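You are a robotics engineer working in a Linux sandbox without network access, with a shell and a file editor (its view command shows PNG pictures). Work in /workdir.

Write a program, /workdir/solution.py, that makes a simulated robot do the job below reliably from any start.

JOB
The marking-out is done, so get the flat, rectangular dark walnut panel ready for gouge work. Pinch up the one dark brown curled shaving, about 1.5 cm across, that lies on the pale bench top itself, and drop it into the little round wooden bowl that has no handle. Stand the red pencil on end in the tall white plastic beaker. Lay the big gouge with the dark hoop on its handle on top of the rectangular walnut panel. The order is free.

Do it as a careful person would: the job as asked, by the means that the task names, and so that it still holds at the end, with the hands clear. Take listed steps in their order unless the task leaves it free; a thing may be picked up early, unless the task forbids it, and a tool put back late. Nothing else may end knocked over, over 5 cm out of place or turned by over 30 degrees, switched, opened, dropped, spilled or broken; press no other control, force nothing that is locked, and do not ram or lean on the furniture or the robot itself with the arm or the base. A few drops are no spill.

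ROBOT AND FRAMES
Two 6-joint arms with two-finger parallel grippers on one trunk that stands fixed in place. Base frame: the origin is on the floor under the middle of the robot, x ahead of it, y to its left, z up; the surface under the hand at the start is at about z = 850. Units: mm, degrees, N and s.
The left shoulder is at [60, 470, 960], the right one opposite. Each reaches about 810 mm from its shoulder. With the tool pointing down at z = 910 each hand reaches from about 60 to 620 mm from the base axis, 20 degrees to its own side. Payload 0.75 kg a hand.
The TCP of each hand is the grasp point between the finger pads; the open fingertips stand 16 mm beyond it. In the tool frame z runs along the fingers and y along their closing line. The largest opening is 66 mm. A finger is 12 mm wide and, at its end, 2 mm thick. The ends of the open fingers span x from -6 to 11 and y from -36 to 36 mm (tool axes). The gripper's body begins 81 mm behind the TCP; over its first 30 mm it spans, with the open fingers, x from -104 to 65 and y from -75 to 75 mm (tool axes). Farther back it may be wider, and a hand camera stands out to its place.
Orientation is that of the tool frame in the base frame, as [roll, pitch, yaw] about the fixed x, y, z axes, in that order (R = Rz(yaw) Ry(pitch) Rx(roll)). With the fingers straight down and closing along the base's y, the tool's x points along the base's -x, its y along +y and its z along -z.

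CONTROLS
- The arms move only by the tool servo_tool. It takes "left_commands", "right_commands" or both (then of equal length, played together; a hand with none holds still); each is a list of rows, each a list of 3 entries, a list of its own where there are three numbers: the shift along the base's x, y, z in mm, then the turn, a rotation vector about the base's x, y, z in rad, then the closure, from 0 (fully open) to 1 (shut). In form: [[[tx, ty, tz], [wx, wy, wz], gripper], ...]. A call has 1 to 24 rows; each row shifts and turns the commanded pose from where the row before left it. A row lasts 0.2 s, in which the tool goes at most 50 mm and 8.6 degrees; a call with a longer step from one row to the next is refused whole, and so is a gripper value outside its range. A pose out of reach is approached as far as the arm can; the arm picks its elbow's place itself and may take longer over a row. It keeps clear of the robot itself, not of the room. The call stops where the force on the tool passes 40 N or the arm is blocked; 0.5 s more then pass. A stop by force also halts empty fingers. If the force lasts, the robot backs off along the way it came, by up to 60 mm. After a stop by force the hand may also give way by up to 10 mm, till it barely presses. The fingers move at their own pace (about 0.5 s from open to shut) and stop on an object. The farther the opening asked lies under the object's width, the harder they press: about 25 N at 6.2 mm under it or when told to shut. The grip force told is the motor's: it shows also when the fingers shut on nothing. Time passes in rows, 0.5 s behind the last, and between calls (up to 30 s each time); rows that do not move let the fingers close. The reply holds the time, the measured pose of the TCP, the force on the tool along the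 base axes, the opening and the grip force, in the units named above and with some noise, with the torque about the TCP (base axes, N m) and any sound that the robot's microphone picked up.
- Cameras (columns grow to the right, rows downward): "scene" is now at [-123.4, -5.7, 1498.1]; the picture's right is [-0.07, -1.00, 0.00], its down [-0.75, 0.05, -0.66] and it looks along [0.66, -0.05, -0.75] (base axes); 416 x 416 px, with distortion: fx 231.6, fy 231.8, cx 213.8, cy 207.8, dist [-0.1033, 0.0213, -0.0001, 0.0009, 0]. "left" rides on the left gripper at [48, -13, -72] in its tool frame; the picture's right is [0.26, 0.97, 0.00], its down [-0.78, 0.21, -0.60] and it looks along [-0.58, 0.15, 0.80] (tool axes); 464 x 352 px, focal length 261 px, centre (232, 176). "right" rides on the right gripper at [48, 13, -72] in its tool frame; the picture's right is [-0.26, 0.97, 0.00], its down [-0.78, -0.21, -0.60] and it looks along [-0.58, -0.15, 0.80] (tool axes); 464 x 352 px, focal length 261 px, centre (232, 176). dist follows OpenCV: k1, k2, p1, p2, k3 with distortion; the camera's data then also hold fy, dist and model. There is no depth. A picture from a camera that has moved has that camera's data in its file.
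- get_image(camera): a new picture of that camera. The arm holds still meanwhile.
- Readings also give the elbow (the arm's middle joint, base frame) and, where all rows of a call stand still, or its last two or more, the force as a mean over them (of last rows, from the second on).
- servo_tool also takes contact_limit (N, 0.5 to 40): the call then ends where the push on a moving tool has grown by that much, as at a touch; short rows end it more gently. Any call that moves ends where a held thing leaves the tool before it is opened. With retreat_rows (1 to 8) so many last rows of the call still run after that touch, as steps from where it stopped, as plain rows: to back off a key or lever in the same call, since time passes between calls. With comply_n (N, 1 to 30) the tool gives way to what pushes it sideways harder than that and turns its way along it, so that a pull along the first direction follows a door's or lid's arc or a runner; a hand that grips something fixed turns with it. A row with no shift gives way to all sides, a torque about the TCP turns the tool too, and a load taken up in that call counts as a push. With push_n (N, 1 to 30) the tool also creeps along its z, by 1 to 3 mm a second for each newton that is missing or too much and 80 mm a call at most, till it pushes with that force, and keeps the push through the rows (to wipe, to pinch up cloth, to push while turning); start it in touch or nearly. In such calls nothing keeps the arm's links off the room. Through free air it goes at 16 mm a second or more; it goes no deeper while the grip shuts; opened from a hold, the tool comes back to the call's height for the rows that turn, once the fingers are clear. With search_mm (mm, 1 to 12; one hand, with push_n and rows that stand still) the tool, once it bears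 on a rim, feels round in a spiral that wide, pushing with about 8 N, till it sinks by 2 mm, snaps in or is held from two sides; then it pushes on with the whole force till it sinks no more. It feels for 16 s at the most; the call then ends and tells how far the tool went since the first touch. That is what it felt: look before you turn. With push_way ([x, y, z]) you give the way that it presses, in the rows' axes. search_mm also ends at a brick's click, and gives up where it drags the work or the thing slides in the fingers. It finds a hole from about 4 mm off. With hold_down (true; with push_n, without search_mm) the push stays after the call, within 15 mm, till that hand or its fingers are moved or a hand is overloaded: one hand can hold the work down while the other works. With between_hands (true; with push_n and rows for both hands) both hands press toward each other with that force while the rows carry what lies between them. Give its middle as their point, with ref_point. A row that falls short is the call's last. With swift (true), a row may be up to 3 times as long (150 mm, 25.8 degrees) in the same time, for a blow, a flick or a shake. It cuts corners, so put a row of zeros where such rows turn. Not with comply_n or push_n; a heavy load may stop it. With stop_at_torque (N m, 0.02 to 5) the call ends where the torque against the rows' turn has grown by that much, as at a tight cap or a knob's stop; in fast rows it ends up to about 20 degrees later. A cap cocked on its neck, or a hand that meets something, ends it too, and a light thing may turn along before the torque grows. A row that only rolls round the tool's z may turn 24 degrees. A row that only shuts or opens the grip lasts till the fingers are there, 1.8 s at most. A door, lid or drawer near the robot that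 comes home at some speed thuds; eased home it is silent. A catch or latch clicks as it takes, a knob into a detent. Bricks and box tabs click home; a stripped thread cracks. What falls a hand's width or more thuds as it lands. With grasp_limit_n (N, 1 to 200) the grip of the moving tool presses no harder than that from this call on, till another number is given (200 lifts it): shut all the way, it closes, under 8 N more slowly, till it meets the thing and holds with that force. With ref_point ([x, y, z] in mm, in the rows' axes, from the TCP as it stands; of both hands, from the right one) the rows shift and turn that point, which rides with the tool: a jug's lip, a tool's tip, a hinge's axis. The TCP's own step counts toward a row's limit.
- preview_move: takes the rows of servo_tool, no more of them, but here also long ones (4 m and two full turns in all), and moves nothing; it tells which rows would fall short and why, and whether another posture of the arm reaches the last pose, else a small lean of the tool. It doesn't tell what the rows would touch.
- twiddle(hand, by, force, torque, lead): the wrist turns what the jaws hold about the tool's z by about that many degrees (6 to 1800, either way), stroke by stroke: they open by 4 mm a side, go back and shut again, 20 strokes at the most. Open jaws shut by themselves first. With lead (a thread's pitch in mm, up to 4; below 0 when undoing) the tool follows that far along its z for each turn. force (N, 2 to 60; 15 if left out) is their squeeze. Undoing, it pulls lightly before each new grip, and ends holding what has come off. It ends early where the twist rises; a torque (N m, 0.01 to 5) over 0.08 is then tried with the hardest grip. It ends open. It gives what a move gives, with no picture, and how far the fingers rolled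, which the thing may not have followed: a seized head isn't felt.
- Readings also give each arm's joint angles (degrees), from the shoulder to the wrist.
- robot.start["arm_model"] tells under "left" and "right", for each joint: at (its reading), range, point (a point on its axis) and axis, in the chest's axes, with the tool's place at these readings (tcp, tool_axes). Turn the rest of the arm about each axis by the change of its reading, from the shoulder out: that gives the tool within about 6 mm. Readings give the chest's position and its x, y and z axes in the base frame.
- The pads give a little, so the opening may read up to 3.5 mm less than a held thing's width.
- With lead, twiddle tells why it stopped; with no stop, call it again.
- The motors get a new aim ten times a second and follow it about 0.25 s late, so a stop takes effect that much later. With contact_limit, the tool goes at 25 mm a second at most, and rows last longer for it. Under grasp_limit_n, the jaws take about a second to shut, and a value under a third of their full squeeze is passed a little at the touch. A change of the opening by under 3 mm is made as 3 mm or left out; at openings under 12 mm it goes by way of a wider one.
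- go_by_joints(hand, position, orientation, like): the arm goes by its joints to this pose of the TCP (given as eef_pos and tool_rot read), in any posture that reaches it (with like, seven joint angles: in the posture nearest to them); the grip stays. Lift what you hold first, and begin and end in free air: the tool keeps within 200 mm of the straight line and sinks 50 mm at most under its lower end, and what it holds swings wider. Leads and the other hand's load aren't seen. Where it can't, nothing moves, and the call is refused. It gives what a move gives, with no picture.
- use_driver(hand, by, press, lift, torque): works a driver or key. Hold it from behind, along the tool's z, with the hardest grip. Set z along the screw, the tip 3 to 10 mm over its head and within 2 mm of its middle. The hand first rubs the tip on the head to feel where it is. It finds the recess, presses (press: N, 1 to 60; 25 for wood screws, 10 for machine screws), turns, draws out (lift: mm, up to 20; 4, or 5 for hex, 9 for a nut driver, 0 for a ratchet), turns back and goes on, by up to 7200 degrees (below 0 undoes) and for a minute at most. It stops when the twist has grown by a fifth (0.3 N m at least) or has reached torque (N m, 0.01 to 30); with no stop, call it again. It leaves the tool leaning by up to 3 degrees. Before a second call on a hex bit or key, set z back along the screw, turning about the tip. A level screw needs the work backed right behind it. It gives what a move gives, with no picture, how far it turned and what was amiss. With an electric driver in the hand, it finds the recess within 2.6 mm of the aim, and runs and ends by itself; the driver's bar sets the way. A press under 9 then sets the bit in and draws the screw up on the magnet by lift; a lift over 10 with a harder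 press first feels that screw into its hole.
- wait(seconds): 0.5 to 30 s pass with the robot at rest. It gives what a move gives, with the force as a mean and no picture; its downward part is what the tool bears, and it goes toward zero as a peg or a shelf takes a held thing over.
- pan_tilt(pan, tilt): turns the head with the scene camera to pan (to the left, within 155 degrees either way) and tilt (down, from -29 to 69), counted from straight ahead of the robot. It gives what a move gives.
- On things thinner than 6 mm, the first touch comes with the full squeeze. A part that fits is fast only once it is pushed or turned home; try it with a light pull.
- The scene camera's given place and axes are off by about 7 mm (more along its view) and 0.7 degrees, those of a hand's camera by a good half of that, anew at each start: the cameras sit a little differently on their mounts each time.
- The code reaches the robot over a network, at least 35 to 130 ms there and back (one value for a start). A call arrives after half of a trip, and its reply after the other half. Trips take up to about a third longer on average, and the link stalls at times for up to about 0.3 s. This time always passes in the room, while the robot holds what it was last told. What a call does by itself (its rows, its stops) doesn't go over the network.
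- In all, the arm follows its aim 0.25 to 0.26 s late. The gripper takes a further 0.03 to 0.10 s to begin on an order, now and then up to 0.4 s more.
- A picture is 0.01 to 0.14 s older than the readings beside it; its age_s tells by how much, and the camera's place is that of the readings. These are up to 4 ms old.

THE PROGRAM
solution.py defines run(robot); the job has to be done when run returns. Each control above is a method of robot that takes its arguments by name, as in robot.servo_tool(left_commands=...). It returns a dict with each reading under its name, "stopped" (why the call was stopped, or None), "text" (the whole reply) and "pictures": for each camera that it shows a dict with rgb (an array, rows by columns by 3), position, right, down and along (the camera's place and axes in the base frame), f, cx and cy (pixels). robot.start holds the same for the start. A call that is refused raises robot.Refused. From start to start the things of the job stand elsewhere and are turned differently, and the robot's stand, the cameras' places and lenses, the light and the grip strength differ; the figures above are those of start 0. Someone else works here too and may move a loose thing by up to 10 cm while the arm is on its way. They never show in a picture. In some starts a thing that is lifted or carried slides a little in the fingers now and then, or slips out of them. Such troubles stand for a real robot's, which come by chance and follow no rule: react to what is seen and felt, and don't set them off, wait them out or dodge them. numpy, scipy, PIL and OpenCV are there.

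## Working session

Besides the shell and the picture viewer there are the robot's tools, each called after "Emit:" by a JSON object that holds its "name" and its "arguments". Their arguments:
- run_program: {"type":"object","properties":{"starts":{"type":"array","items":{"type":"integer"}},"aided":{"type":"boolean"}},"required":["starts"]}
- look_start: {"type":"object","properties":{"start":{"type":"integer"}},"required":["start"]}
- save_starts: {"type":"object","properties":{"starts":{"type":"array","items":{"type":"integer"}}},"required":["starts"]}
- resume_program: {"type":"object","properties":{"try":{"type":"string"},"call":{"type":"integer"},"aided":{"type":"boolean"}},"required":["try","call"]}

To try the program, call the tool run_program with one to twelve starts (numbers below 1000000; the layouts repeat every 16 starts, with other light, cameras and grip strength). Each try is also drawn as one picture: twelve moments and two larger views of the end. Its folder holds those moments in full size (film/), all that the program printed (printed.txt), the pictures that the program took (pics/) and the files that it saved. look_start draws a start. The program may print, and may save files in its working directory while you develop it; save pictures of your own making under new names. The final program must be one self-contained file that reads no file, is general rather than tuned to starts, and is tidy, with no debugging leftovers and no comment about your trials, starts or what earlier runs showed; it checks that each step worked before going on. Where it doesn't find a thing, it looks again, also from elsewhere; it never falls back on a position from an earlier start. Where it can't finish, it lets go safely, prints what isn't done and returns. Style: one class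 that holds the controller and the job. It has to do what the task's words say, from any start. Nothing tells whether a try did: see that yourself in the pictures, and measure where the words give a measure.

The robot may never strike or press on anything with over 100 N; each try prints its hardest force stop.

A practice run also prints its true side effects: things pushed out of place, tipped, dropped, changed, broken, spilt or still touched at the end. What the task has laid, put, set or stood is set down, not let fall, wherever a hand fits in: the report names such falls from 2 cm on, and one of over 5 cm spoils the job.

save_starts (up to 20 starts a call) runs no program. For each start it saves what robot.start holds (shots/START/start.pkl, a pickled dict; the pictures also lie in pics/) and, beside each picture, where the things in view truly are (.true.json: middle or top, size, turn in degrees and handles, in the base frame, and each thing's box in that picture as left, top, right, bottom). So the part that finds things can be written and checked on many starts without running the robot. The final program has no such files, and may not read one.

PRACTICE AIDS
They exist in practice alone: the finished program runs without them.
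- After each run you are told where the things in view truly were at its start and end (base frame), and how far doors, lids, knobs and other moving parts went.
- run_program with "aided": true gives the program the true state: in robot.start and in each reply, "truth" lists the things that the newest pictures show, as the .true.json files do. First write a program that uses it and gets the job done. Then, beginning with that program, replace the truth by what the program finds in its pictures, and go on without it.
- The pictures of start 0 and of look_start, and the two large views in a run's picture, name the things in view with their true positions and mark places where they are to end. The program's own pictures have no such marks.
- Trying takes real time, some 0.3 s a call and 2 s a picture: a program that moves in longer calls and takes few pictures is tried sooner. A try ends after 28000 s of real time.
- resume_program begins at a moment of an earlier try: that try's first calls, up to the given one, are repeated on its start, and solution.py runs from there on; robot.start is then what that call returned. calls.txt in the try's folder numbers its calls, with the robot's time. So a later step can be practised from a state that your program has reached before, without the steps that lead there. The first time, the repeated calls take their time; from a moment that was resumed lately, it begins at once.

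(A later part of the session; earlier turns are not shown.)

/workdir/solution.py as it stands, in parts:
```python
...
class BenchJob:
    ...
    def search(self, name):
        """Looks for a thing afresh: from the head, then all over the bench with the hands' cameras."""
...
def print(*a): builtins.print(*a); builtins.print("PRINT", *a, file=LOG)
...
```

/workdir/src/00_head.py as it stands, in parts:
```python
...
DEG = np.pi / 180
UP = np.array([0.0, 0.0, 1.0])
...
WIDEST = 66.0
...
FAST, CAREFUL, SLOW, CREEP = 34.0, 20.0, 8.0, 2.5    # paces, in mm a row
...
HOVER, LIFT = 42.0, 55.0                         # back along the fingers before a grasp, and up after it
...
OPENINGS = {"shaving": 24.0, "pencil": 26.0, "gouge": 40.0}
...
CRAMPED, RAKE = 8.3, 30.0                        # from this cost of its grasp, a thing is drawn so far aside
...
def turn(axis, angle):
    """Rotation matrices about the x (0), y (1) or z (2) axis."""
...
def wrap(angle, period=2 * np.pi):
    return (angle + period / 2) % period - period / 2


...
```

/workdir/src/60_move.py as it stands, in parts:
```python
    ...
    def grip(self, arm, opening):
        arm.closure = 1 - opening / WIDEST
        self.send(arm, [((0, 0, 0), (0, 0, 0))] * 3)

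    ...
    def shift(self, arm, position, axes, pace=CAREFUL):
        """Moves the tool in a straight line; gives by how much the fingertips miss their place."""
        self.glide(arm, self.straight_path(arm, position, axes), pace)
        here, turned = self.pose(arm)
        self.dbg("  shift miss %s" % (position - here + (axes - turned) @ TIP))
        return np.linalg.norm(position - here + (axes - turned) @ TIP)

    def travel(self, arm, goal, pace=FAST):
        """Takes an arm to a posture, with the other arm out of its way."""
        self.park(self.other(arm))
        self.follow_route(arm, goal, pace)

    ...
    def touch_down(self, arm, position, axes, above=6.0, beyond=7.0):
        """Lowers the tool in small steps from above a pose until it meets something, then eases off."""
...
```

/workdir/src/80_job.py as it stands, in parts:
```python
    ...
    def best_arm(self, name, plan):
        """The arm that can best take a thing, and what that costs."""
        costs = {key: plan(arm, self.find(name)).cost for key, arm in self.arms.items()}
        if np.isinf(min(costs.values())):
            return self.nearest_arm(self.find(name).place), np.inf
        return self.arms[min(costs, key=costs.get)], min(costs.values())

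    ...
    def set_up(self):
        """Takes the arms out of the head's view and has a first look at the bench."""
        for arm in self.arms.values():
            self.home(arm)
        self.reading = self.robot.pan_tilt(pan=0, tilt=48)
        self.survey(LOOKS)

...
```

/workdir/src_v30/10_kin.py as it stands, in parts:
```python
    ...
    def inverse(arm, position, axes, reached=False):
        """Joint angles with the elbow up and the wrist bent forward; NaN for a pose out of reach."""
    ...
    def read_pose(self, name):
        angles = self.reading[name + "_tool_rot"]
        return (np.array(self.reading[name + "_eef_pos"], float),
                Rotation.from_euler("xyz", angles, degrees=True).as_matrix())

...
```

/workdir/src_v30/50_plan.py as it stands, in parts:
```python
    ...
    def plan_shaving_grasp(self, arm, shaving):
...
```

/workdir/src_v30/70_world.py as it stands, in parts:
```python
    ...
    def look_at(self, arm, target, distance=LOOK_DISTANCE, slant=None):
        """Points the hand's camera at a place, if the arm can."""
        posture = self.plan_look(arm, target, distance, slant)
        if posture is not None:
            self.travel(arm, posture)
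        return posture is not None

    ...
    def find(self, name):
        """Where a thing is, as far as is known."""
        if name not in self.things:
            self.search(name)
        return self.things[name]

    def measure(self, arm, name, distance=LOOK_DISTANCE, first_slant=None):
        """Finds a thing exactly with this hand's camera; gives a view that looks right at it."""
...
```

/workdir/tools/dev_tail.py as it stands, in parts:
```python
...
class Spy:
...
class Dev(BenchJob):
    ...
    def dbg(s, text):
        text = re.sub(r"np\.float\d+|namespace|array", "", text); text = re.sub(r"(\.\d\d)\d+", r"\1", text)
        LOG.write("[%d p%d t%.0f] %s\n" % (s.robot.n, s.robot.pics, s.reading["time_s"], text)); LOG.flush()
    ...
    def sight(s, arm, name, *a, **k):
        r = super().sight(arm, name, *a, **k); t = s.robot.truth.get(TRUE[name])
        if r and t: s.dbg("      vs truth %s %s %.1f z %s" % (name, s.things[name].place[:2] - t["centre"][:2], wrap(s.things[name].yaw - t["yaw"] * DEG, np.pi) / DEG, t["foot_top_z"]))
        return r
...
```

```bash
cd /workdir; cat tools/exp_pinch.py tools/exp_grip.py; for r in runs/02[0-2]*; do echo $r; grep -h 'RES' $r/log.txt | cut -c1-130 | head -40; done | head -150
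```

```text
VARIANTS = @V@
def run(robot):
    s = Dev(Spy(robot)); s.keep = lambda v: v
    rng = np.random.default_rng(int(abs(robot.start["left_eef_pos"][0] * 10)))
    global EASE
    try:
        s.set_up(); s.find("bowl")
        arm, _ = s.best_arm("shaving", s.plan_shaving_grasp)
        s.measure(arm, "shaving")
        for k in range(@N@):
            name = list(VARIANTS)[(k + int(abs(robot.start["left_eef_pos"][0] * 10))) % len(VARIANTS)]
            steps, EASE = VARIANTS[name]
            try:
                for _ in range(3):
                    planned = s.things["shaving"]; g = s.plan_shaving_grasp(arm, planned)
                    s.travel(arm, s.inverse(arm, g.position - HOVER * g.axes[:, 2], g.axes))
                    if s.sight(arm, "shaving", 40) and s.apart("shaving", s.things["shaving"], planned) < 14 and abs(wrap(s.things["shaving"].yaw - planned.yaw, np.pi)) < 0.3: break
                    if s.things["shaving"] is planned and not (s.look_at(arm, planned.place) and s.sight(arm, "shaving")): s.dbg("RES LOST"); return
                thing = s.things["shaving"]
                skew = rng.normal() * 5 * DEG; along, across = rng.normal(size=2) * [1.2, 1.0]
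                spin = turn(2, wrap(thing.yaw - planned.yaw, np.pi) + skew)
                position, axes = thing.place + spin @ (g.position - planned.place), spin @ g.axes
                position = position + along * axes[:, 0] * [1, 1, 0] + across * axes[:, 1] * [1, 1, 0]
                s.grip(arm, OPENINGS["shaving"])
                s.touch_down(arm, position, axes)
                p0 = s.pose(arm)[0]; f0 = s.reading[arm.name + "_wrist_force"][2]
                for op, lim in steps:
                    if isinstance(op, tuple):
                        arm.closure = 1 - op[-1] / WIDEST
                        s.reading = s.robot.servo_tool(**{arm.name + "_commands": [[[0, 0, 0], [0, 0, 0], 1 - o / WIDEST] for o in op]}, grasp_limit_n=lim)
                        arm.opening = s.reading[arm.name + "_width"]
                    else: s.grip(arm, op, lim)
                p1 = s.pose(arm)[0]; w, f = arm.opening, s.reading[arm.name + "_finger_force"]
                text = "RES %s" % s.robot.truth["curled shaving"]["foot_top_z"] + " %s skew %.0f along %.1f across %.1f z0 %.1f F0 %.1f move %s w %.1f f %.1f" % (name, skew / DEG, along, across, (p0 - position)[2], f0, (p1 - p0) @ axes, w, f)
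                try:
                    s.shift(arm, position + 25 * UP, axes, SLOW)
                    text += " lifted %.1f f %.1f" % (arm.opening, s.reading[arm.name + "_finger_force"])
                    s.shift(arm, p1 + 4 * UP, axes, SLOW); s.shift(arm, p1 + 1 * UP, axes, CREEP)
                except RuntimeError as e:
                    text += " SLIP " + str(e)[:60]
                s.dbg(text)
                s.let_go(arm, 24, -HOVER * axes[:, 2])
            except RuntimeError as e:
                s.dbg("RES error %s" % e); return
    except Exception: print(traceback.format_exc()[-200:])
import numpy as np
VARIANT = "@V@"
def run(robot):
    def go(op, lim, rows=2, shift=(0,0,0)):
        kw = {} if lim is None else dict(grasp_limit_n=lim)
        r = robot.servo_tool(left_commands=[[list(shift),[0,0,0],1-op/66]]*rows, **kw)
        print(op, lim, "t", r["time_s"], "w", r["left_width"], "f", r["left_finger_force"], r["left_eef_pos"], r["left_wrist_force"], r["stopped"])
        return r
    print(robot.start["left_eef_pos"], robot.start["left_width"])
    steps = eval(VARIANT)
    for op, lim in steps: go(op, lim)
    go(op, None, 8, (0,0,5))
    go(op, None, 3)
    r = robot.get_image(camera="left")
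    print([ (t["name"], t["centre"], t["foot_top_z"]) for t in r.get("truth", []) if "shav" in t["name"]])
runs/020_start100
[34 p8 t59] RES A skew -9 along -0.4 across -0.4 z0 -0.6 F0 5.2 move [ 0.   0.4 -0.1] w 3.3 f 15.0 lifted 3.3
[53 p9 t84] RES B skew -8 along 1.7 across -0.0 z0 -0.2 F0 1.6 move [-0.4  0.8  0.1] w 3.7 f 8.5 lifted 3.7
[72 p10 t108] RES C skew -2 along 2.1 across -0.1 z0 -0.6 F0 5.6 move [-0.4  0.2 -0.1] w 3.3 f 8.1 lifted 3.3
[91 p11 t132] RES H skew -5 along -1.3 across 2.3 z0 -0.3 F0 2.4 move [-0.2  1.2  0.3] w 3.0 f 24.9 lifted 3.0
[116 p14 t174] RES A skew -9 along -2.1 across -0.4 z0 -1.0 F0 4.6 move [-0.4 -1.7  0.3] w 4.4 f 15.0 lifted 4.4
[136 p15 t200] RES B skew 3 along -2.6 across 0.9 z0 -1.4 F0 4.5 move [ 0.2 -0.4  0. ] w 4.4 f 6.1 lifted 4.8
[156 p16 t226] RES C skew -2 along 0.5 across 1.2 z0 -1.3 F0 6.8 move [-0.1 -0.8  0. ] w 4.4 f 13.3 lifted 4.4
[176 p17 t250] RES H skew -5 along -0.2 across 0.3 z0 -1.0 F0 5.9 move [ 0.3 -0.4  0.3] w 4.1 f 25.0 lifted 4.1
[196 p18 t275] RES A skew -4 along 2.1 across 1.3 z0 -0.9 F0 4.2 move [-0.3 -1.1  0.2] w 4.4 f 15.6 lifted 4.4
[215 p19 t304] RES B skew 6 along 1.5 across 0.9 z0 -1.0 F0 8.1 move [ 0.1 -1.9 -0. ] w 4.4 f 24.5 lifted 4.8
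[235 p20 t332] RES C skew 2 along 1.4 across -2.5 z0 -0.9 F0 5.2 move [ 0.2 -0.3  0.1] w 4.4 f 12.5 lifted 4.4
[257 p21 t368] RES H skew 10 along 3.1 across -0.7 z0 -1.1 F0 4.4 move [-0.3  1.  -0.2] w 4.1 f 25.1 lifted 4.1
[278 p22 t398] RES A skew 6 along -5.5 across -1.2 z0 -0.8 F0 0.5 move [-0.6  0.9 -0.1] w 0.0 f 6.0 lifted 0.0
[307 p27 t445] RES B skew -10 along 1.4 across -0.7 z0 -1.4 F0 -0.3 move [0.2 0.2 0.1] w 4.4 f 6.6 lifted 4.4
[329 p28 t475] RES C skew 10 along 1.1 across -0.9 z0 -1.5 F0 6.0 move [ 0.1  0.6 -0.1] w 1.9 f 0.1 lifted 1.9
[336 p30 t488] RES error no clear way for the left arm
[372 p42 t574] RES error no clear way for the left arm
[400 p50 t640] RES error no clear way for the left arm
[417 p55 t675] RES error no clear way for the left arm
[433 p60 t709] RES error no clear way for the left arm
runs/020_start104
[39 p11 t67] RES B skew -8 along 3.6 across -0.9 z0 -0.7 F0 2.8 move [-0.4 -1.5  0.1] w 3.8 f 6.8 lifted 3.8
[58 p12 t91] RES C skew 8 along 1.7 across -1.6 z0 -0.7 F0 7.4 move [-0.1 -0.6  0. ] w 3.7 f 8.6 lifted 3.7
[78 p13 t117] RES H skew 5 along -2.9 across -0.1 z0 -0.9 F0 -1.8 move [ 0.4 -0.9 -0.3] w 4.2 f 20.5 lifted 4.2
[98 p14 t142] RES A skew 2 along -3.8 across 0.1 z0 -0.9 F0 6.9 move [-0.1 -2.1 -0.1] w 4.2 f 16.9 lifted 4.2
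[118 p15 t168] RES B skew 2 along -1.5 across 1.1 z0 -0.8 F0 0.7 move [-0.2 -0.7 -0. ] w 4.6 f 6.0 lifted 4.6
[138 p16 t194] RES C skew 9 along -0.5 across 1.3 z0 -1.0 F0 3.2 move [ 0.5 -1.2 -0.2] w 4.5 f 10.5 lifted 4.5
[157 p17 t219] RES H skew 0 along 1.9 across 0.2 z0 -1.0 F0 2.2 move [-0.7 -0.7  0.2] w 4.2 f 20.4 lifted 4.2
[176 p18 t245] RES A skew -17 along -1.0 across -0.3 z0 -0.9 F0 5.1 move [ 0.7 -1.5  0.2] w 4.2 f 20.1 lifted 4.2
[196 p19 t274] RES B skew -0 along -0.8 across 1.7 z0 -0.9 F0 3.7 move [-0.1 -1.7  0. ] w 4.5 f 6.7 lifted 4.6
[215 p20 t298] RES C skew -2 along 0.6 across 0.4 z0 -1.0 F0 4.1 move [ 0.1 -1.7  0.1] w 4.6 f 12.5 lifted 4.6
[234 p21 t323] RES H skew 0 along -1.3 across -1.0 z0 -0.6 F0 2.4 move [-0.1 -0.5  0. ] w 4.2 f 20.1 lifted 4.2
[254 p22 t349] RES A skew -15 along -0.2 across -0.2 z0 -1.0 F0 6.2 move [ 0.  -1.8 -0.1] w 4.3 f 14.4 lifted 4.3
[273 p23 t376] RES B skew 2 along -2.8 across 0.6 z0 -0.8 F0 4.8 move [ 1.2 -1.9  0. ] w 0.2 f 13.6 lifted 0.2
[293 p24 t410] RES C skew 8 along 1.6 across -0.4 z0 -0.0 F0 3.6 move [-0.   1.  -0.3] w 5.1 f 12.1 lifted 5.1
[312 p25 t434] RES H skew -7 along -4.7 across -0.7 z0 0.6 F0 5.0 move [ 0.2  0.7 -0.3] w 4.2 f 19.8 lifted 4.2
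[331 p26 t466] RES A skew 3 along 0.8 across 0.4 z0 0.7 F0 4.4 move [-0.2 -1.  -0.1] w 5.0 f 19.6 lifted 5.0
[349 p27 t496] RES B skew 7 along 2.5 across -2.1 z0 0.6 F0 9.0 move [ 0.  -1.3 -0.1] w 12.6 f 3.3 lifted 0.0
[372 p30 t526] RES C skew -8 along -0.6 across 0.9 z0 0.1 F0 0.6 move [ 0.5 -1.7  0.2] w 4.5 f 10.5 lifted 4.5
[391 p31 t550] RES H skew 7 along -1.8 across -1.8 z0 0.0 F0 5.5 move [ 0.3 -1.5 -0. ] w 3.4 f 19.8 lifted 3.4
[410 p32 t574] RES A skew -8 along -1.2 across -1.0 z0 -0.1 F0 5.1 move [-1.2 -1.8 -0.4] w 0.0 f 9.5 lifted 0.0
runs/020_start107
[33 p8 t55] RES H skew -3 along -1.3 across 0.1 z0 0.5 F0 4.3 move [-0.2  0.3 -0. ] w 0.0 f 25.1 lifted 0.0
[62 p12 t99] RES A skew -8 along 2.7 across 0.6 z0 -0.5 F0 0.2 move [-0.4 -0.3  0.2] w 0.0 f 22.4 lifted 0.0
[81 p13 t123] RES B skew 1 along 4.3 across 1.1 z0 -0.8 F0 4.2 move [-0.5  0.6  0.2] w 0.0 f 0.6 lifted 0.0
runs/020_start97
[38 p11 t65] RES B skew -12 along 1.1 across -0.3 z0 -0.4 F0 5.6 move [ 0.9  1.  -0.1] w 0.0 f 13.3 lifted 0.0
runs/021_start100
[32 p8 t55] RES D skew -9 along -0.4 across -0.4 z0 0.2 F0 5.4 move [-0.1  0.4  0. ] w 3.7 f 6.1 lifted 4.1 f 6.5
[51 p9 t80] RES E skew -8 along 1.7 across -0.0 z0 0.3 F0 -0.8 move [-0.2 -0.1  0. ] w 3.3 f 25.4 lifted 3.7 f 6.3
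[70 p10 t104] RES D skew -2 along 2.1 across -0.1 z0 0.3 F0 3.5 move [ 0.   0.2 -0. ] w 3.7 f 6.5 lifted 3.7 f 6.3
[89 p11 t128] RES E skew -5 along -1.3 across 2.3 z0 0.4 F0 3.1 move [-0.1  1.5 -0.2] w 7.0 f 0.0 lifted 4.1 f 5.8
[107 p12 t151] RES D skew -9 along -2.1 across -0.4 z0 0.6 F0 0.7 move [0.2 0.2 0.1] w 3.7 f 5.4 lifted 3.7 f 6.0
[126 p13 t177] RES E skew 3 along -2.6 across 0.9 z0 0.2 F0 7.1 move [ 0.3  0.7 -0.1] w 3.3 f 24.8 lifted 4.1 f 6.2
[145 p14 t201] RES D skew -2 along 0.5 across 1.2 z0 0.3 F0 6.3 move [-0.2  0.7  0. ] w 3.7 f 5.9 lifted 3.7 f 6.3
[163 p15 t225] RES E skew -5 along -0.2 across 0.3 z0 0.6 F0 3.0 move [-0.6 -0.6  0.1] w 4.1 f 5.9 lifted 4.1 f 6.2
[181 p16 t248] RES D skew -4 along 2.1 across 1.3 z0 0.5 F0 5.8 move [0.2 0.7 0.1] w 3.7 f 6.0 lifted 3.7 f 6.6
[200 p17 t273] RES E skew 6 along 1.5 across 0.9 z0 0.4 F0 6.5 move [-0.6  1.5  0.2] w 8.9 f 0.9 lifted 3.7 f 6.7
[219 p18 t298] RES D skew 2 along 1.4 across -2.5 z0 0.1 F0 1.1 move [0.1 0.6 0. ] w 4.4 f 10.2 lifted 4.4 f 10.1
[241 p19 t339] RES E skew 10 along 3.1 across -0.7 z0 0.2 F0 2.1 move [ 0.3 -0.5 -0. ] w 4.4 f 11.1 lifted 4.4 f 11.1
[263 p20 t376] RES D skew 6 along -5.5 across -1.2 z0 0.2 F0 5.8 move [0.1 0.5 0. ] w 4.4 f 10.9 lifted 4.4 f 10.8
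[283 p21 t401] RES E skew -10 along 1.4 across -0.7 z0 -0.5 F0 0.8 move [-0.1  0.1 -0.1] w 6.7 f 0.0 lifted 4.4 f 10.8
[304 p22 t435] RES D skew 10 along 1.1 across -0.9 z0 0.9 F0 4.3 move [ 0.3  0.3 -0.1] w 4.4 f 10.3 lifted 4.4 f 10.8
[325 p23 t472] RES E skew 11 along 0.4 across -0.3 z0 1.2 F0 6.9 move [-0.1 -1.2  0.1] w 4.4 f 10.5 lifted 4.4 f 10.7
runs/021_start104
[34 p9 t60] RES E skew -8 along 3.6 across -0.9 z0 -0.8 F0 3.8 move [ 1.  -0.8  0.2] w 3.7 f 3.8 lifted 3.8 f 5.3
[53 p10 t84] RES D skew 8 along 1.7 across -1.6 z0 -1.0 F0 5.6 move [ 0.6 -0.9 -0.1] w 3.8 f 5.6 lifted 3.8 f 5.3
[72 p11 t111] RES E skew 5 along -2.9 across -0.1 z0 -0.7 F0 -1.3 move [ 0.1 -1.1  0.2] w 3.8 f 5.0 lifted 3.8 f 5.1
[92 p12 t136] RES D skew 2 along -3.8 across 0.1 z0 -0.9 F0 4.9 move [ 0.3 -0.9 -0.1] w 3.7 f 5.1 lifted 3.8 f 5.0
[111 p13 t163] RES E skew 2 along -1.5 across 1.1 z0 -0.9 F0 4.9 move [-0.5  0.1  0.1] w 3.8 f 5.5 lifted 3.8 f 5.5
[131 p14 t189] RES D skew 9 along -0.5 across 1.3 z0 -0.9 F0 4.2 move [ 0.9 -0.4 -0. ] w 3.8 f 4.9 lifted 3.8 f 4.7
[151 p15 t216] RES E skew 0 along 1.9 across 0.2 z0 -1.2 F0 5.0 move [ 0.3  0.8 -0.1] w 9.0 f 0.9 lifted 4.0 f 5.7
[170 p16 t243] RES D skew -17 along -1.0 across -0.3 z0 -0.9 F0 4.7 move [ 0.2 -1.3 -0. ] w 3.8 f 5.5 lifted 3.8 f 5.3
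[190 p17 t273] RES E skew -0 along -0.8 across 1.7 z0 -1.5 F0 0.7 move [ 0.3 -0.9  0.1] w 3.8 f 5.4 lifted 3.8 f 4.9
[211 p18 t307] RES D skew -2 along 0.6 across 0.4 z0 -1.6 F0 3.6 move [0.3 1.8 0.1] w 4.5 f 6.4 lifted 4.5 f 6.4
[232 p19 t341] RES E skew 0 along -1.3 across -1.0 z0 -1.7 F0 2.8 move [ 0.3 -1.1 -0.2] w 4.6 f 8.5 lifted 4.6 f 8.8
[252 p20 t374] RES D skew -15 along -0.2 across -0.2 z0 -0.1 F0 2.5 move [-0.1  1.3  0.1] w 4.5 f 8.3 lifted 4.6 f 8.7
[272 p21 t409] RES E skew 2 along -2.8 across 0.6 z0 0.1 F0 4.0 move [-0.4 -0.2  0.3] w 4.6 f 8.4 lifted 4.6 f 8.6
[292 p22 t444] RES D skew 8 along 1.6 across -0.4 z0 0.2 F0 8.0 move [0.1 1.  0.1] w 4.6 f 8.3 lifted 4.6 f 8.4
[309 p23 t467] RES E skew -7 along -4.7 across -0.7 z0 0.6 F0 4.4 move [ 0.1  0.7 -1.2] w 3.8 f 5.0 SLIP stopped in row 4 (left ha
[328 p24 t500] RES D skew 3 along 0.8 across 0.4 z0 1.2 F0 3.0 move [-0.3 -1.8 -0.2] w 4.6 f 8.8 lifted 4.6 f 8.9
runs/021_start107
[33 p8 t55] RES E skew -3 along -1.3 across 0.1 z0 0.4 F0 2.2 move [-0.1 -0.4  0. ] w 2.7 f 32.5 lifted 2.7 f 33.0
[65 p9 t151] RES D skew -8 along 2.7 across 0.6 z0 0.6 F0 3.1 move [-0.2 -1.4 -0. ] w 3.6 f 9.3 lifted 3.6 f 9.2
[101 p10 t263] RES E skew 1 along 4.3 across 1.1 z0 0.4 F0 3.5 move [-0.1 -1.  -0.2] w 4.0 f 5.7 lifted 4.0 f 5.9
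[125 p11 t304] RES D skew -5 along 0.9 across 0.1 z0 0.5 F0 1.4 move [-0.3 -0.2 -0.1] w 1.5 f 0.1 lifted 1.3 f 0.0
[150 p14 t344] RES E skew -1 along -2.0 across -0.8 z0 0.2 F0 3.4 move [ 1.6 -0.  -4. ] w 2.7 f 1.6 lifted 2.3 f 0.2
[169 p15 t366] RES D skew 3 along -2.7 across 1.3 z0 0.3 F0 4.0 move [-1.  -0.1 -2.7] w 2.7 f 2.2 lifted 2.1 f 0.1
[188 p16 t393] RES E skew -9 along 2.1 across -0.3 z0 0.0 F0 7.7 move [-0.3  0.8 -1.9] w 3.2 f 3.2 lifted 2.5 f 0.0
[207 p17 t418] RES D skew -11 along 0.0 across 0.1 z0 0.2 F0 5.1 move [-0.6 -0.9 -2.3] w 2.7 f 0.2 lifted 2.7 f 0.0
[214 p19 t429] RES LOST
runs/021_start97
[38 p11 t64] RES E skew -12 along 1.1 across -0.3 z0 -0.6 F0 3.1 move [ 0.5 -0.  -0.1] w 3.5 f 4.6 lifted 3.8 f 5.5
[58 p12 t92] RES D skew -10 along -1.7 across 0.4 z0 -0.3 F0 0.2 move [ 1.2 -0.6 -0.1] w 3.8 f 5.1 lifted 3.8 f 5.3
[77 p13 t117] RES E skew 3 along 2.0 across 0.5 z0 -0.5 F0 4.7 move [ 0.3  0.8 -0.4] w 3.8 f 7.0 lifted 3.8 f 6.8
[96 p14 t142] RES D skew -16 along 1.5 across 2.3 z0 -0.3 F0 6.4 move [-0.1  0.8 -0. ] w 3.8 f 4.6 lifted 3.8 f 4.5
[115 p15 t169] RES E skew 3 along -0.1 across -0.4 z0 -0.4 F0 3.4 move [ 0.6 -0.6 -0. ] w 3.8 f 5.3 lifted 3.8 f 5.4
[134 p16 t193] RES D skew -8 along 0.0 across 1.1 z0 -0.2 F0 1.5 move [ 0.9 -1.  -0.1] w 3.8 f 6.4 lifted 3.8 f 6.7
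[153 p17 t218] RES E skew 5 along -1.0 across -1.9 z0 0.5 F0 4.9 move [ 1.4 -0.9 -0.1] w 3.5 f 6.1 lifted 3.5 f 5.9
[172 p18 t245] RES D skew 4 along -0.3 across 0.5 z0 0.4 F0 4.8 move [ 1.3 -0.5  0.1] w 4.5 f 10.9 lifted 4.5 f 10.4
[191 p19 t271] RES E skew 1 along 1.2 across 3.0 z0 0.4 F0 4.8 move [ 0.2 -0.5  0.3] w 4.5 f 10.2 lifted 4.5 f 10.7
[210 p20 t297] RES D skew 6 along -2.7 across -0.5 z0 0.1 F0 3.5 move [ 0.5  0.2 -0. ] w 4.5 f 7.9 lifted 4.5 f 8.4
[229 p21 t321] RES E skew -12 along 1.5 across 0.8 z0 0.4 F0 7.2 move [0.8 0.9 0.1] w 3.8 f 30.0 lifted 4.5 f 7.8
[245 p22 t341] RES error stopped in row 2 (left hand): the held thing left the tool; the commanded pose is now the measured one
runs/022_start102
[32 p8 t53] RES [850.0, 857.0] G skew -11 along -0.4 across -1.0 z0 -0.3 F0 6.3 move [-0.   0.2  0. ] w 3.9 f 3.7 lifted 3.9 f 3.4
[52 p9 t81] RES [850.0, 858.0] F skew -12 along 1.7 across -0.2 z0 -0.2 F0 4.5 move [ 1.1 -0.7 -0. ] w 3.9 f 2.6 lifted 4.0 f 2.7
[71 p10 t107] RES [849.0, 856.0] G skew 2 along -1.2 across -1.2 z0 -0.1 F0 3.6 move [-0.1 -0.   0. ] w 4.6 f 5.0 lifted 4.6 f 5.7
[90 p11 t130] RES [851.0, 857.0] F skew -0 along -0.1 across -1.4 z0 0.0 F0 2.1 move [0.3 0.4 0.1] w 4.8 f 6.2 lifted 4.8 f 6.2
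[109 p12 t153] RES [850.0, 856.0] G skew -6 along -0.5 across -0.7 z0 -0.3 F0 8.9 move [-0.1 -1.8 -0.3] w 4.6 f 4.5 lifted 4.6 f 4
[128 p13 t178] RES [850.0, 856.0] F skew 3 along -0.2 across -0.7 z0 0.1 F0 3.3 move [ 1.   0.3 -0. ] w 4.6 f 6.1 lifted 4.6 f 6.3
[147 p14 t202] RES [850.0, 856.0] G skew 4 along -1.5 across 0.5 z0 0.2 F0 4.4 move [ 0.  -1.3 -0. ] w 4.5 f 5.9 lifted 4.5 f 6.4
[166 p15 t226] RES [849.0, 855.0] F skew -6 along 0.4 across 1.2 z0 0.1 F0 2.9 move [ 1.7 -0.7  0. ] w 4.6 f 5.8 lifted 4.6 f 6.2
[185 p16 t249] RES [852.0, 858.0] G skew -0 along 0.3 across 1.1 z0 0.2 F0 8.6 move [-0.1 -1.2  0.2] w 4.8 f 5.7 lifted 4.6 f 5.5
[204 p17 t272] RES [849.0, 857.0] F skew 1 along -0.3 across -0.3 z0 0.1 F0 4.5 move [ 2.  -0.4  0.1] w 4.6 f 5.1 lifted 4.6 f 4.7
[223 p18 t299] RES [852.0, 860.0] G skew 9 along 2.9 across -2.1 z0 0.4 F0 5.6 move [0.6 0.5 0.1] w 4.6 f 6.2 lifted 4.6 f 6.6
[244 p20 t328] RES [849.0, 857.0] F skew -17 along 1.8 across -1.1 z0 0.4 F0 5.7 move [ 0.  -0.6  0. ] w 4.6 f 6.1 lifted 4.6 f 6.
[263 p21 t354] RES [852.0, 859.0] G skew -3 along 0.7 across 1.2 z0 0.4 F0 7.4 move [ 1.  -0.3  0.2] w 5.2 f 8.6 lifted 5.2 f 8.6
[282 p22 t378] RES [849.0, 856.0] F skew 0 along -0.7 across -0.7 z0 0.2 F0 4.1 move [ 0.2 -0.1  0. ] w 4.6 f 6.3 lifted 4.6 f 6.3
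runs/022_start105
[36 p10 t59] RES [850.0, 856.0] F skew 12 along -1.3 across -0.4 z0 -0.2 F0 3.1 move [0.1 0.5 0.1] w 4.2 f 4.1 lifted 4.2 f 4.1
[55 p11 t86] RES [850.0, 857.0] G skew 9 along -0.6 across -1.4 z0 0.1 F0 7.6 move [-0.   1.1  0.2] w 3.8 f 3.9 lifted 3.8 f 3.6
[74 p12 t110] RES [851.0, 856.0] F skew -0 along 0.8 across 2.8 z0 0.1 F0 5.4 move [-0.3  1.3  0. ] w 3.2 f 29.1 lifted 3.2 f 29.5
[94 p13 t143] RES [851.0, 857.0] G skew -2 along -1.5 across 0.5 z0 -0.1 F0 7.1 move [-0.2 -0.9 -0.1] w 4.8 f 7.4 lifted 4.8 f 7.5
[113 p14 t167] RES [850.0, 855.0] F skew 1 along 1.4 across 0.8 z0 -0.1 F0 4.3 move [ 0.2 -2.1 -0.1] w 4.5 f 7.3 lifted 4.5 f 7.9
[133 p15 t200] RES [849.0, 855.0] G skew -6 along -0.3 across -0.6 z0 -0.1 F0 10.3 move [ 0.   0.2 -0. ] w 4.8 f 7.8 lifted 4.5 f 
[153 p16 t234] RES [851.0, 856.0] F skew 3 along 1.3 across 1.4 z0 -0.2 F0 6.3 move [ 0.  -0.6 -0.1] w 4.5 f 6.8 lifted 4.8 f 6.8
[173 p17 t267] RES [853.0, 859.0] G skew -5 along -1.1 across 2.6 z0 0.0 F0 5.3 move [ 0.8 -0.1 -0. ] w 4.8 f 5.8 lifted 4.8 f 5.4
[193 p18 t301] RES [851.0, 857.0] F skew 3 along -0.0 across -1.3 z0 -0.0 F0 4.5 move [-0.4  0.3 -0.1] w 4.5 f 7.3 lifted 4.5 f 7.
[212 p19 t326] RES [851.0, 857.0] G skew 8 along 0.6 across -0.4 z0 0.2 F0 7.9 move [-0.1 -1.1  0.1] w 4.5 f 7.9 lifted 4.5 f 7.5
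[231 p20 t351] RES [851.0, 856.0] F skew -0 along 2.3 across 0.5 z0 -0.3 F0 3.9 move [-0.1  0.  -0.1] w 4.5 f 7.1 lifted 4.8 f 7.5
[250 p21 t376] RES [852.0, 859.0] G skew -11 along 0.9 across -1.3 z0 -0.0 F0 9.1 move [ 0.2 -2.   0.1] w 4.8 f 6.3 lifted 4.8 f 6
[269 p22 t401] RES [852.0, 857.0] F skew 0 along 2.2 across -0.4 z0 -0.5 F0 7.4 move [ 0.1 -0.3 -0. ] w 4.8 f 6.8 lifted 4.8 f 6.5
[288 p23 t425] RES [851.0, 858.0] G skew -8 along -1.4 across 0.8 z0 -0.4 F0 8.8 move [-0.1 -1.4 -0.1] w 4.8 f 7.5 lifted 4.8 f 7.
runs/022_start107
[32 p8 t52] RES [850.0, 855.0] G skew -2 along -0.8 across 0.1 z0 0.9 F0 3.8 move [ 0.6 -0.4  0. ] w 4.0 f 5.3 lifted 4.0 f 6.4
[53 p10 t75] RES [850.0, 856.0] F skew -5 along 1.6 across 0.6 z0 0.6 F0 0.7 move [-1.3 -1.7 -0.3] w 3.0 f 32.6 lifted 3.0 f 33.2
[71 p11 t98] RES [850.0, 856.0] G skew 0 along 2.6 across 1.1 z0 0.7 F0 5.7 move [-0.1 -0.7 -0.1] w 4.6 f 8.1 lifted 4.6 f 8.6
[89 p12 t121] RES [851.0, 856.0] F skew -3 along 0.6 across 0.1 z0 0.8 F0 4.3 move [-0.1 -0.2  0. ] w 4.6 f 8.1 lifted 4.6 f 8.1
[107 p13 t143] RES [850.0, 860.0] G skew -0 along -1.2 across -0.8 z0 0.8 F0 7.1 move [ 0.2 -1.2  0.2] w 4.6 f 8.2 lifted 4.6 f 8.
[125 p14 t166] RES [850.0, 855.0] F skew 2 along -1.6 across 1.3 z0 0.8 F0 5.9 move [ 0.  -0.4 -0.2] w 4.6 f 8.8 lifted 4.6 f 8.3
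[143 p15 t188] RES [851.0, 859.0] G skew -5 along 1.3 across -0.3 z0 1.0 F0 3.9 move [-0.2  0.2 -0.1] w 4.8 f 8.6 lifted 4.8 f 8.8
[161 p16 t212] RES [851.0, 859.0] F skew -7 along 0.0 across 0.1 z0 0.6 F0 5.3 move [-0.1  0.1 -0.1] w 4.9 f 11.5 lifted 4.9 f 11.
[180 p17 t236] RES [850.0, 856.0] G skew 4 along -0.8 across 0.3 z0 0.6 F0 5.5 move [-0.5 -1.3 -0.1] w 4.6 f 7.7 lifted 4.6 f 8.4
[199 p18 t261] RES [851.0, 856.0] F skew -0 along 1.4 across 0.2 z0 0.6 F0 1.8 move [ 0.1 -0.6 -0.1] w 4.6 f 8.4 lifted 4.6 f 8.0
[217 p19 t284] RES [853.0, 861.0] G skew -6 along -0.3 across -1.5 z0 0.7 F0 7.2 move [-0.1 -0.3  0. ] w 4.4 f 8.3 lifted 4.6 f 8.
[236 p20 t307] RES [850.0, 856.0] F skew 2 along -0.1 across -0.3 z0 -0.5 F0 4.4 move [-0.4  0.5 -0. ] w 4.6 f 8.7 lifted 4.6 f 8.
[255 p21 t329] RES [850.0, 857.0] G skew -1 along -1.1 across -1.2 z0 -0.0 F0 8.4 move [-0.  -0.  -0.1] w 4.0 f 4.2 lifted 4.0 f 4
[274 p22 t352] RES [851.0, 856.0] F skew 5 along 0.6 across 1.8 z0 -0.6 F0 1.4 move [-1.6 -1.1 -0.2] w 4.6 f 9.1 lifted 4.6 f 8.8
```

```bash
cd /workdir; for r in 020_start100 021_start100 022_start102; do grep -h '^VARIANTS' runs/$r/solution.py; done; ls -d runs/022*; grep -h 'RES' runs/022*/log.txt | python -c "
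import sys,re,collections
D=collections.defaultdict(list)
for l in sys.stdin:
    m=re.search(r'\] ([FG]) skew.* w ([\d.]+) f ([\d.]+)(.*)',l)
    if not m: print(l[:150].strip()); continue
    D[m[1]].append((float(m[2]),float(m[3]),m[4].strip()[:60]))
for k,v in D.items():
    print(k,len(v),[x for x in v if x[1]>13 or x[1]<2.5 or 'SLIP' in x[2] or x[0]<3])
"; grep  'gripped shaving' runs/0{2[3-9],3}*/log.txt | awk '{print $7"/"$9}' | sort -n | tr '\n' ' '
```

```text
VARIANTS = dict(A=([(0,15)],2.5), B=([(0,6)],2.5), C=([(1.5,200)],2.5), H=([(0,200)],2.5))
VARIANTS = dict(D=([(2.3,200)],2.5), E=([((12,9,5.7,2.3,2.3),200)],2.5))
VARIANTS = dict(F=([(2.9,200)],2.5), G=([(2.9,200)],1.0))
runs/022_start102
runs/022_start105
runs/022_start107
runs/022_start96
runs/022_start97
runs/022_start99
[67 p10 t98] RES error stopped in row 2 (left hand): the held thing left the tool; the commanded pose is now the measured one
G 36 [(3.0, 33.0, 'lifted 3.0 f 32.5'), (3.1, 27.9, 'lifted 3.1 f 28.0'), (3.5, 3.7, 'SLIP stopped in row 6 (left hand): the held thing left the t')]
F 36 [(3.2, 29.1, 'lifted 3.2 f 29.5'), (3.0, 32.6, 'lifted 3.0 f 33.2'), (3.0, 32.5, 'lifted 3.0 f 33.3'), (3.1, 30.1, 'lifted 3.1 f 29.9')]
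2.9/31.8 3.0/22.9 3.0/23.9 3.0/33.1 3.0/33.3 3.5/9.4 3.7/6.1 3.7/6.2 3.7/7.2 3.7/7.3 3.7/7.5 3.7/9.4 3.8/3.8 3.8/3.8 3.8/5.1 3.8/5.2 3.8/5.2 3.8/5.4 3.8/5.4 3.8/5.5 3.8/5.5 3.8/5.6 3.8/5.8 3.8/5.9 3.8/6.8 3.8/6.9 3.8/7.0 3.8/7.1 3.8/7.2 3.8/9.4 3.8/9.5 3.9/4.2 3.9/4.4 3.9/5.7 3.9/6.1 3.9/6.6 4.0/3.5 4.0/5.0 4.0/6.4 4.0/6.8 4.0/6.9 4.2/4.8 4.5/8.6 4.6/8.1 4.6/8.3 4.6/8.5 
```

```bash
cd /workdir; cat > solution.py <<'E'
def run(robot):
    t=[0]
    def go(op, lim, rows=1, shift=(0,0,0)):
        r = robot.servo_tool(left_commands=[[list(shift),[0,0,0],1-op/66]]*rows, grasp_limit_n=lim)
        s="%.1f:%.2fs w%.1f f%.1f"%(op, r["time_s"]-t[0], r["left_width"], r["left_finger_force"]); t[0]=r["time_s"]; return s
    for lim in (200, 7, 3, 1):
        print(lim, go(24,200), go(3,lim), go(3,lim), '|', go(24,200), go(7,lim), go(3.3,lim), go(3.3,lim), '|', go(60,200), go(3,lim,1,(0,0,1)), go(3,lim,1,(0,0,-1)), '|', go(60,200), go(0,lim,1,(0,0,1)), go(0,lim,1,(0,0,-1)))
E
```

```text
(no output)
```

Emit:
{"name": "run_program", "arguments": {"starts": [4]}}

```text
start 4: the program ran to its end; ended at 77 s after 52 calls; force stops 0; side effects: none; picture: runs/033_start4/film.png
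truly, at the start (base frame, mm): small wooden bowl middle [548.0, 317.0, 864.0], turned 45.0 degrees; pencil middle [347.0, -69.0, 854.0], turned 3.0 degrees; white plastic beaker middle [495.0, -273.0, 933.0], turned 151.0 degrees; hooped carving gouge middle [553.0, 107.0, 863.0], turned 86.0 degrees; walnut panel middle [367.0, 134.0, 861.0], turned -1.0 degrees
truly, at the end (base frame, mm): small wooden bowl middle [548.0, 317.0, 864.0], turned 45.0 degrees; pencil middle [347.0, -69.0, 854.0], turned 3.0 degrees; white plastic beaker middle [495.0, -273.0, 933.0], turned 151.0 degrees; hooped carving gouge middle [553.0, 107.0, 863.0], turned 86.0 degrees; walnut panel middle [367.0, 134.0, 861.0], turned -1.0 degrees
200 24.0:1.00s w24.0 f0.0 3.0:0.90s w4.1 f0.0 3.0:0.80s w4.1 f0.0 | 24.0:0.90s w24.0 f0.0 7.0:0.80s w7.8 f0.0 3.3:1.00s w3.5 f0.1 3.3:0.70s w3.5 f0.1 | 60.0:1.20s w60.2 f0.0 3.0:1.20s w2.4 f0.1 3.0:0.80s w2.4 f0.0 | 60.0:1.10s w60.2 f0.0 0.0:1.00s w0.0 f15.7 0.0:0.70s w0.0 f15.5
7 24.0:1.00s w24.0 f0.1 3.0:2.50s w2.4 f0.1 3.0:0.70s w2.4 f0.0 | 24.0:1.00s w24.3 f0.0 7.0:1.60s w9.2 f0.0 3.3:1.00s w2.4 f0.0 3.3:0.80s w2.4 f0.0 | 60.0:1.10s w60.2 f0.0 3.0:4.90s w3.8 f0.1 3.0:0.70s w3.8 f0.0 | 60.0:1.20s w59.7 f0.0 0.0:4.40s w0.0 f0.1 0.0:0.70s w0.0 f0.0
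3 24.0:1.00s w24.0 f0.1 3.0:2.30s w1.9 f0.0 3.0:0.70s w1.9 f0.1 | 24.0:1.00s w24.0 f0.2 7.0:1.70s w6.2 f0.0 3.3:1.30s w4.1 f0.1 3.3:0.70s w4.1 f0.1 | 60.0:1.60s w59.7 f0.1 3.0:4.70s w1.9 f0.1 3.0:0.70s w1.9 f0.0 | 60.0:1.20s w60.2 f0.0 0.0:4.40s w0.0 f2.2 0.0:0.70s w0.0 f2.9
1 24.0:1.00s w24.0 f0.2 3.0:2.20s w1.9 f0.1 3.0:0.80s w1.9 f0.0 | 24.0:0.90s w24.0 f0.0 7.0:1.80s w6.2 f0.2 3.3:1.30s w4.1 f0.1 3.3:0.70s w4.1 f0.0 | 60.0:1.20s w59.7 f0.1 3.0:4.70s w1.9 f0.0 3.0:0.70s w1.9 f0.1 | 60.0:1.20s w59.9 f0.0 0.0:4.30s w0.0 f4.6 0.0:0.90s w0.0 f5.1
```

```bash
cd /workdir; cat > tools/exp_pinch2.py <<'E'

VARIANTS = dict(P=(2.6, 200), R=(2.6, 5), T=(2.0, 3))
def run(robot):
    s = Dev(Spy(robot)); s.keep = lambda v: v
    seed = int(abs(robot.start["left_eef_pos"][0] * 10)); rng = np.random.default_rng(seed)
    try:
        s.set_up(); s.find("bowl")
        arm, _ = s.best_arm("shaving", s.plan_shaving_grasp)
        s.measure(arm, "shaving"); home = s.things["shaving"].place.copy()
        s.learn_from = lambda *a, **k: None
        for k in range(36):
            name = list(VARIANTS)[(k + seed) % len(VARIANTS)]; op, lim = VARIANTS[name]
            try:
                for _ in range(3):
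                    planned = s.things["shaving"]; g = s.plan_shaving_grasp(arm, planned)
                    if np.isinf(g.cost): s.dbg("RES CRAMPED"); return
                    s.travel(arm, s.inverse(arm, g.position - HOVER * g.axes[:, 2], g.axes))
                    ok = s.sight(arm, "shaving", 60)
                    if not ok and not (s.look_at(arm, planned.place) and s.sight(arm, "shaving", 300, likeness=0.5)): s.dbg("RES LOST"); return
                    d = np.linalg.norm(s.things["shaving"].place - planned.place)
                    if d > 15: s.dbg("RES moved %.0f" % d)
                    if ok and d < 14 and abs(wrap(s.things["shaving"].yaw - planned.yaw, np.pi)) < 0.5: break
                thing = s.things["shaving"]
                spin = turn(2, wrap(thing.yaw - planned.yaw, np.pi) + rng.normal() * 4 * DEG)
                position, axes = thing.place + spin @ (g.position - planned.place), spin @ g.axes
                along, across = rng.normal(size=2) * [1.0, 1.0]
                position = position + along * axes[:, 0] * [1, 1, 0] + across * axes[:, 1] * [1, 1, 0]
                s.grip(arm, OPENINGS["shaving"])
                s.touch_down(arm, position, axes)
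                arm.closure = 1 - op / WIDEST
                s.reading = s.robot.servo_tool(**{arm.name + "_commands": [[[0, 0, 0], [0, 0, 0], arm.closure]] * 3}, grasp_limit_n=lim)
                arm.opening = w = s.reading[arm.name + "_width"]; f = s.reading[arm.name + "_finger_force"]
                text = "RES %s k%d w %.1f f %.1f %s" % (name, k, w, f, "LEFT" if s.reading["stopped"] else "")
                if s.reading["stopped"]: arm.command = s.read_pose(arm.name)
                try:
                    s.shift(arm, position + 14 * UP + (home - thing.place) * 0.5, axes, SLOW)
                    text += " lifted %.1f f %.1f" % (arm.opening, s.reading[arm.name + "_finger_force"])
                    if s.reading[arm.name + "_finger_force"] > 1: thing.place = thing.place + (home - thing.place) * 0.5
                except RuntimeError as e:
                    text += " SLIP "
                s.dbg(text)
                arm.closure = 0.0
                s.reading = s.robot.servo_tool(**{arm.name + "_commands": [[[0, 0, 0], [0, 0, 0], 0.7]] * 2 + [[[0, 0, 0], [0, 0, 0], 0]]}, grasp_limit_n=200)
                arm.opening = s.reading[arm.name + "_width"]
            except RuntimeError as e:
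                s.dbg("RES error %s" % e); return
    except Exception: print(traceback.format_exc()[-200:])
E
cat > tools/s_pinch.py <<'E'
import sys,re,collections,glob
D=collections.defaultdict(list)
for f in sorted(sum([glob.glob('/workdir/runs/%s*/log.txt'%g) for g in sys.argv[1:]],[])):
    last=None
    for l in open(f):
        if 'RES' not in l: continue
        m=re.search(r'RES ([A-Z]) k(\d+) w ([\d.]+) f ([\d.]+)(.*)',l)
        if m: last=[f.split('_start')[1].split('/')[0]+'k'+m[2],float(m[3]),float(m[4]),m[5].strip()]; D[m[1]].append(last)
        elif last: last.append(l.split('RES')[1].strip()[:40])
        else: print(f,l.strip()[:100])
for k,v in sorted(D.items()):
    import numpy as np
    print(k,len(v),'median w,f',np.median([x[1:3] for x in v],axis=0),'hard',sum(x[2]>13 for x in v))
    for x in v:
        lf=float(x[3].split()[-1]) if 'lifted' in x[3] else 0
        if lf<1.5 or len(x)>4 or 'LEFT' in x[3] or x[1]<2.5: print('    ',x)
E
cat src/[0-8]*.py tools/dev_tail.py tools/exp_pinch2.py > solution.py; python -m py_compile solution.py
```

```text
(no output)
```

Emit:
{"name": "run_program", "arguments": {"starts": [97,102,105,107]}}

```text
start 97: the program ran to its end; ended at 797 s after 614 calls; force stops 0; side effects: none; picture: runs/034_start97/film.png
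truly, at the start (base frame, mm): curled shaving middle [349.0, 277.0, 853.0], turned -27.0 degrees; small wooden bowl middle [537.0, 245.0, 864.0], turned 83.0 degrees; pencil middle [274.0, -10.0, 854.0], turned 67.0 degrees; white plastic beaker middle [413.0, -287.0, 933.0], turned 175.0 degrees; hooped carving gouge middle [545.0, -45.0, 863.0], turned 88.0 degrees; walnut panel middle [421.0, -11.0, 861.0], turned -100.0 degrees; drill plug middle [650.0, 370.0, 905.0], turned 0.0 degrees
truly, at the end (base frame, mm): curled shaving middle [354.0, 274.0, 851.0], turned 27.0 degrees; small wooden bowl middle [537.0, 245.0, 864.0], turned 83.0 degrees; pencil middle [274.0, -10.0, 854.0], turned 67.0 degrees; white plastic beaker middle [413.0, -287.0, 933.0], turned 175.0 degrees; hooped carving gouge middle [545.0, -45.0, 863.0], turned 88.0 degrees; walnut panel middle [421.0, -11.0, 861.0], turned -100.0 degrees; drill plug middle [650.0, 370.0, 905.0], turned 0.0 degrees

start 102: the program ran to its end; ended at 780 s after 607 calls; force stops 0; side effects: none; picture: runs/034_start102/film.png
truly, at the start (base frame, mm): small wooden bowl middle [548.0, 301.0, 864.0], turned -74.0 degrees; pencil middle [264.0, -25.0, 854.0], turned 84.0 degrees; white plastic beaker middle [439.0, -146.0, 933.0], turned 153.0 degrees; hooped carving gouge middle [569.0, 65.0, 863.0], turned 98.0 degrees; walnut panel middle [422.0, 97.0, 861.0], turned 66.0 degrees
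truly, at the end (base frame, mm): curled shaving middle [454.0, 236.0, 852.0], turned -140.0 degrees; small wooden bowl middle [548.0, 301.0, 864.0], turned -74.0 degrees; pencil middle [264.0, -25.0, 854.0], turned 84.0 degrees; white plastic beaker middle [439.0, -146.0, 933.0], turned 153.0 degrees; hooped carving gouge middle [569.0, 65.0, 863.0], turned 98.0 degrees; walnut panel middle [419.0, 92.0, 861.0], turned 68.0 degrees; whittled bird blank middle [800.0, 53.0, 864.0], turned -67.0 degrees; hand brush middle [800.0, 470.0, 889.0], turned -82.0 degrees; curved offcut middle [792.0, 10.0, 852.0], turned -90.0 degrees; cherry plank middle [880.0, 83.0, 865.0], turned -15.0 degrees

start 105: the program ran to its end; ended at 124 s after 84 calls; force stops 0; side effects: walnut curl is still touched; picture: runs/034_start105/film.png
truly, at the start (base frame, mm): small wooden bowl middle [512.0, 346.0, 864.0], turned 52.0 degrees; pencil middle [278.0, -82.0, 854.0], turned -113.0 degrees; white plastic beaker middle [434.0, -345.0, 933.0], turned -113.0 degrees; hooped carving gouge middle [532.0, -95.0, 863.0], turned -89.0 degrees; walnut panel middle [420.0, 2.0, 861.0], turned 91.0 degrees; one-hand bar clamp middle [631.0, -315.0, 789.0], turned 10.0 degrees
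truly, at the end (base frame, mm): small wooden bowl middle [512.0, 346.0, 864.0], turned 52.0 degrees; pencil middle [278.0, -82.0, 854.0], turned -113.0 degrees; white plastic beaker middle [434.0, -345.0, 933.0], turned -113.0 degrees; hooped carving gouge middle [532.0, -95.0, 863.0], turned -89.0 degrees; walnut panel middle [420.0, 2.0, 861.0], turned 91.0 degrees; drill plug middle [650.0, 370.0, 905.0], turned 0.0 degrees; hand brush middle [800.0, 420.0, 889.0], turned -82.0 degrees

start 107: the program ran to its end; ended at 697 s after 472 calls; force stops 1, the hardest at 40 N; side effects: none; picture: runs/034_start107/film.png
truly, at the start (base frame, mm): small wooden bowl middle [563.0, 345.0, 864.0], turned 2.0 degrees; pencil middle [329.0, 7.0, 854.0], turned 101.0 degrees; white plastic beaker middle [347.0, -194.0, 933.0], turned 149.0 degrees; hooped carving gouge middle [605.0, 112.0, 863.0], turned 104.0 degrees; walnut panel middle [448.0, 85.0, 861.0], turned -82.0 degrees
truly, at the end (base frame, mm): curled shaving middle [508.0, 321.0, 852.0], turned 46.0 degrees; small wooden bowl middle [564.0, 345.0, 864.0], turned 2.0 degrees; pencil middle [329.0, 7.0, 854.0], turned 101.0 degrees; white plastic beaker middle [347.0, -194.0, 933.0], turned 149.0 degrees; hooped carving gouge middle [605.0, 112.0, 863.0], turned 104.0 degrees; walnut panel middle [448.0, 85.0, 861.0], turned -82.0 degrees; curved offcut middle [842.0, 110.0, 852.0], turned -90.0 degrees; hand brush middle [850.0, 570.0, 889.0], turned -82.0 degrees
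truly, parts that move: sliding clamp jaw slides from -88 (shut) to 85 (open) mm: -0.5 at the start, -0.5 to -0.5 on the way, -0.5 at the end
```

```bash
cd /workdir; python tools/s_pinch.py 034
```

```text
P 35 median w,f [4.  5.1] hard 3
     ['102k8', 4.5, 7.8, 'lifted 4.6 f 8.6', 'moved 16']
     ['102k11', 4.0, 3.5, 'lifted 4.0 f 4.4', 'moved 21']
     ['102k32', 4.0, 3.7, 'lifted 4.0 f 3.6', 'moved 29']
     ['105k3', 1.9, 0.2, 'lifted 1.9 f 0.2', 'LOST']
     ['107k1', 2.1, 0.0, 'LEFT lifted 2.1 f 0.0']
     ['107k10', 2.9, 32.4, 'lifted 2.9 f 32.7', 'moved 28']
     ['107k13', 2.9, 3.6, 'SLIP']
     ['107k19', 2.7, 0.0, 'lifted 2.7 f 0.1', 'moved 26']
     ['107k22', 4.6, 10.2, 'lifted 4.6 f 9.7', 'moved 19']
     ['107k25', 1.7, 0.1, 'lifted 1.7 f 0.0', 'CRAMPED']
     ['97k1', 3.1, 30.3, 'lifted 3.1 f 29.7', 'moved 32']
     ['97k4', 3.8, 4.5, 'lifted 3.8 f 4.9', 'moved 28']
     ['97k13', 3.8, 4.3, 'lifted 3.8 f 4.1', 'moved 30']
     ['97k19', 3.8, 4.8, 'lifted 3.8 f 4.9', 'moved 36']
     ['97k22', 4.2, 30.0, 'lifted 4.5 f 7.6', 'moved 22']
R 33 median w,f [4.  5.9] hard 2
     ['102k9', 2.5, 0.3, 'lifted 2.5 f 0.1']
     ['102k21', 4.0, 3.8, 'lifted 4.0 f 3.8', 'moved 26']
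     ['107k8', 3.0, 27.7, 'lifted 3.0 f 32.6', 'moved 46']
     ['107k11', 4.9, 7.1, 'lifted 4.9 f 7.8', 'moved 24']
     ['107k14', 3.2, 2.4, 'SLIP']
     ['107k17', 3.4, 14.5, 'lifted 3.0 f 12.9', 'moved 26']
     ['107k20', 2.1, 0.1, 'lifted 2.1 f 0.6', 'moved 49']
     ['97k8', 3.8, 4.4, 'lifted 3.8 f 4.3', 'moved 30']
     ['97k32', 4.5, 7.0, 'lifted 4.5 f 6.5', 'moved 17']
T 34 median w,f [4.2  3.95] hard 0
     ['102k1', 4.0, 4.2, 'lifted 4.0 f 4.5', 'moved 19']
     ['102k4', 13.0, 2.5, 'lifted 1.1 f 0.1']
     ['102k7', 10.5, 2.1, 'lifted 1.6 f 0.0']
     ['102k10', 2.7, 3.1, 'SLIP']
     ['102k25', 4.2, 1.2, 'lifted 4.2 f 1.9', 'moved 26']
     ['102k34', 5.0, 3.7, 'lifted 5.0 f 3.7', 'moved 25']
     ['107k0', 3.0, 0.1, 'lifted 3.0 f 0.1']
     ['107k9', 10.6, 1.4, 'lifted 2.1 f 0.0', 'moved 40']
     ['107k18', 4.0, 3.3, 'lifted 4.2 f 3.7', 'moved 25']
     ['107k21', 13.3, 2.9, 'lifted 2.1 f 0.1']
     ['107k24', 4.8, 3.7, 'lifted 4.8 f 4.3', 'moved 22']
     ['97k15', 4.9, 5.1, 'lifted 4.9 f 5.1', 'moved 18']
     ['97k24', 3.8, 5.0, 'lifted 3.8 f 5.0', 'moved 26']
```

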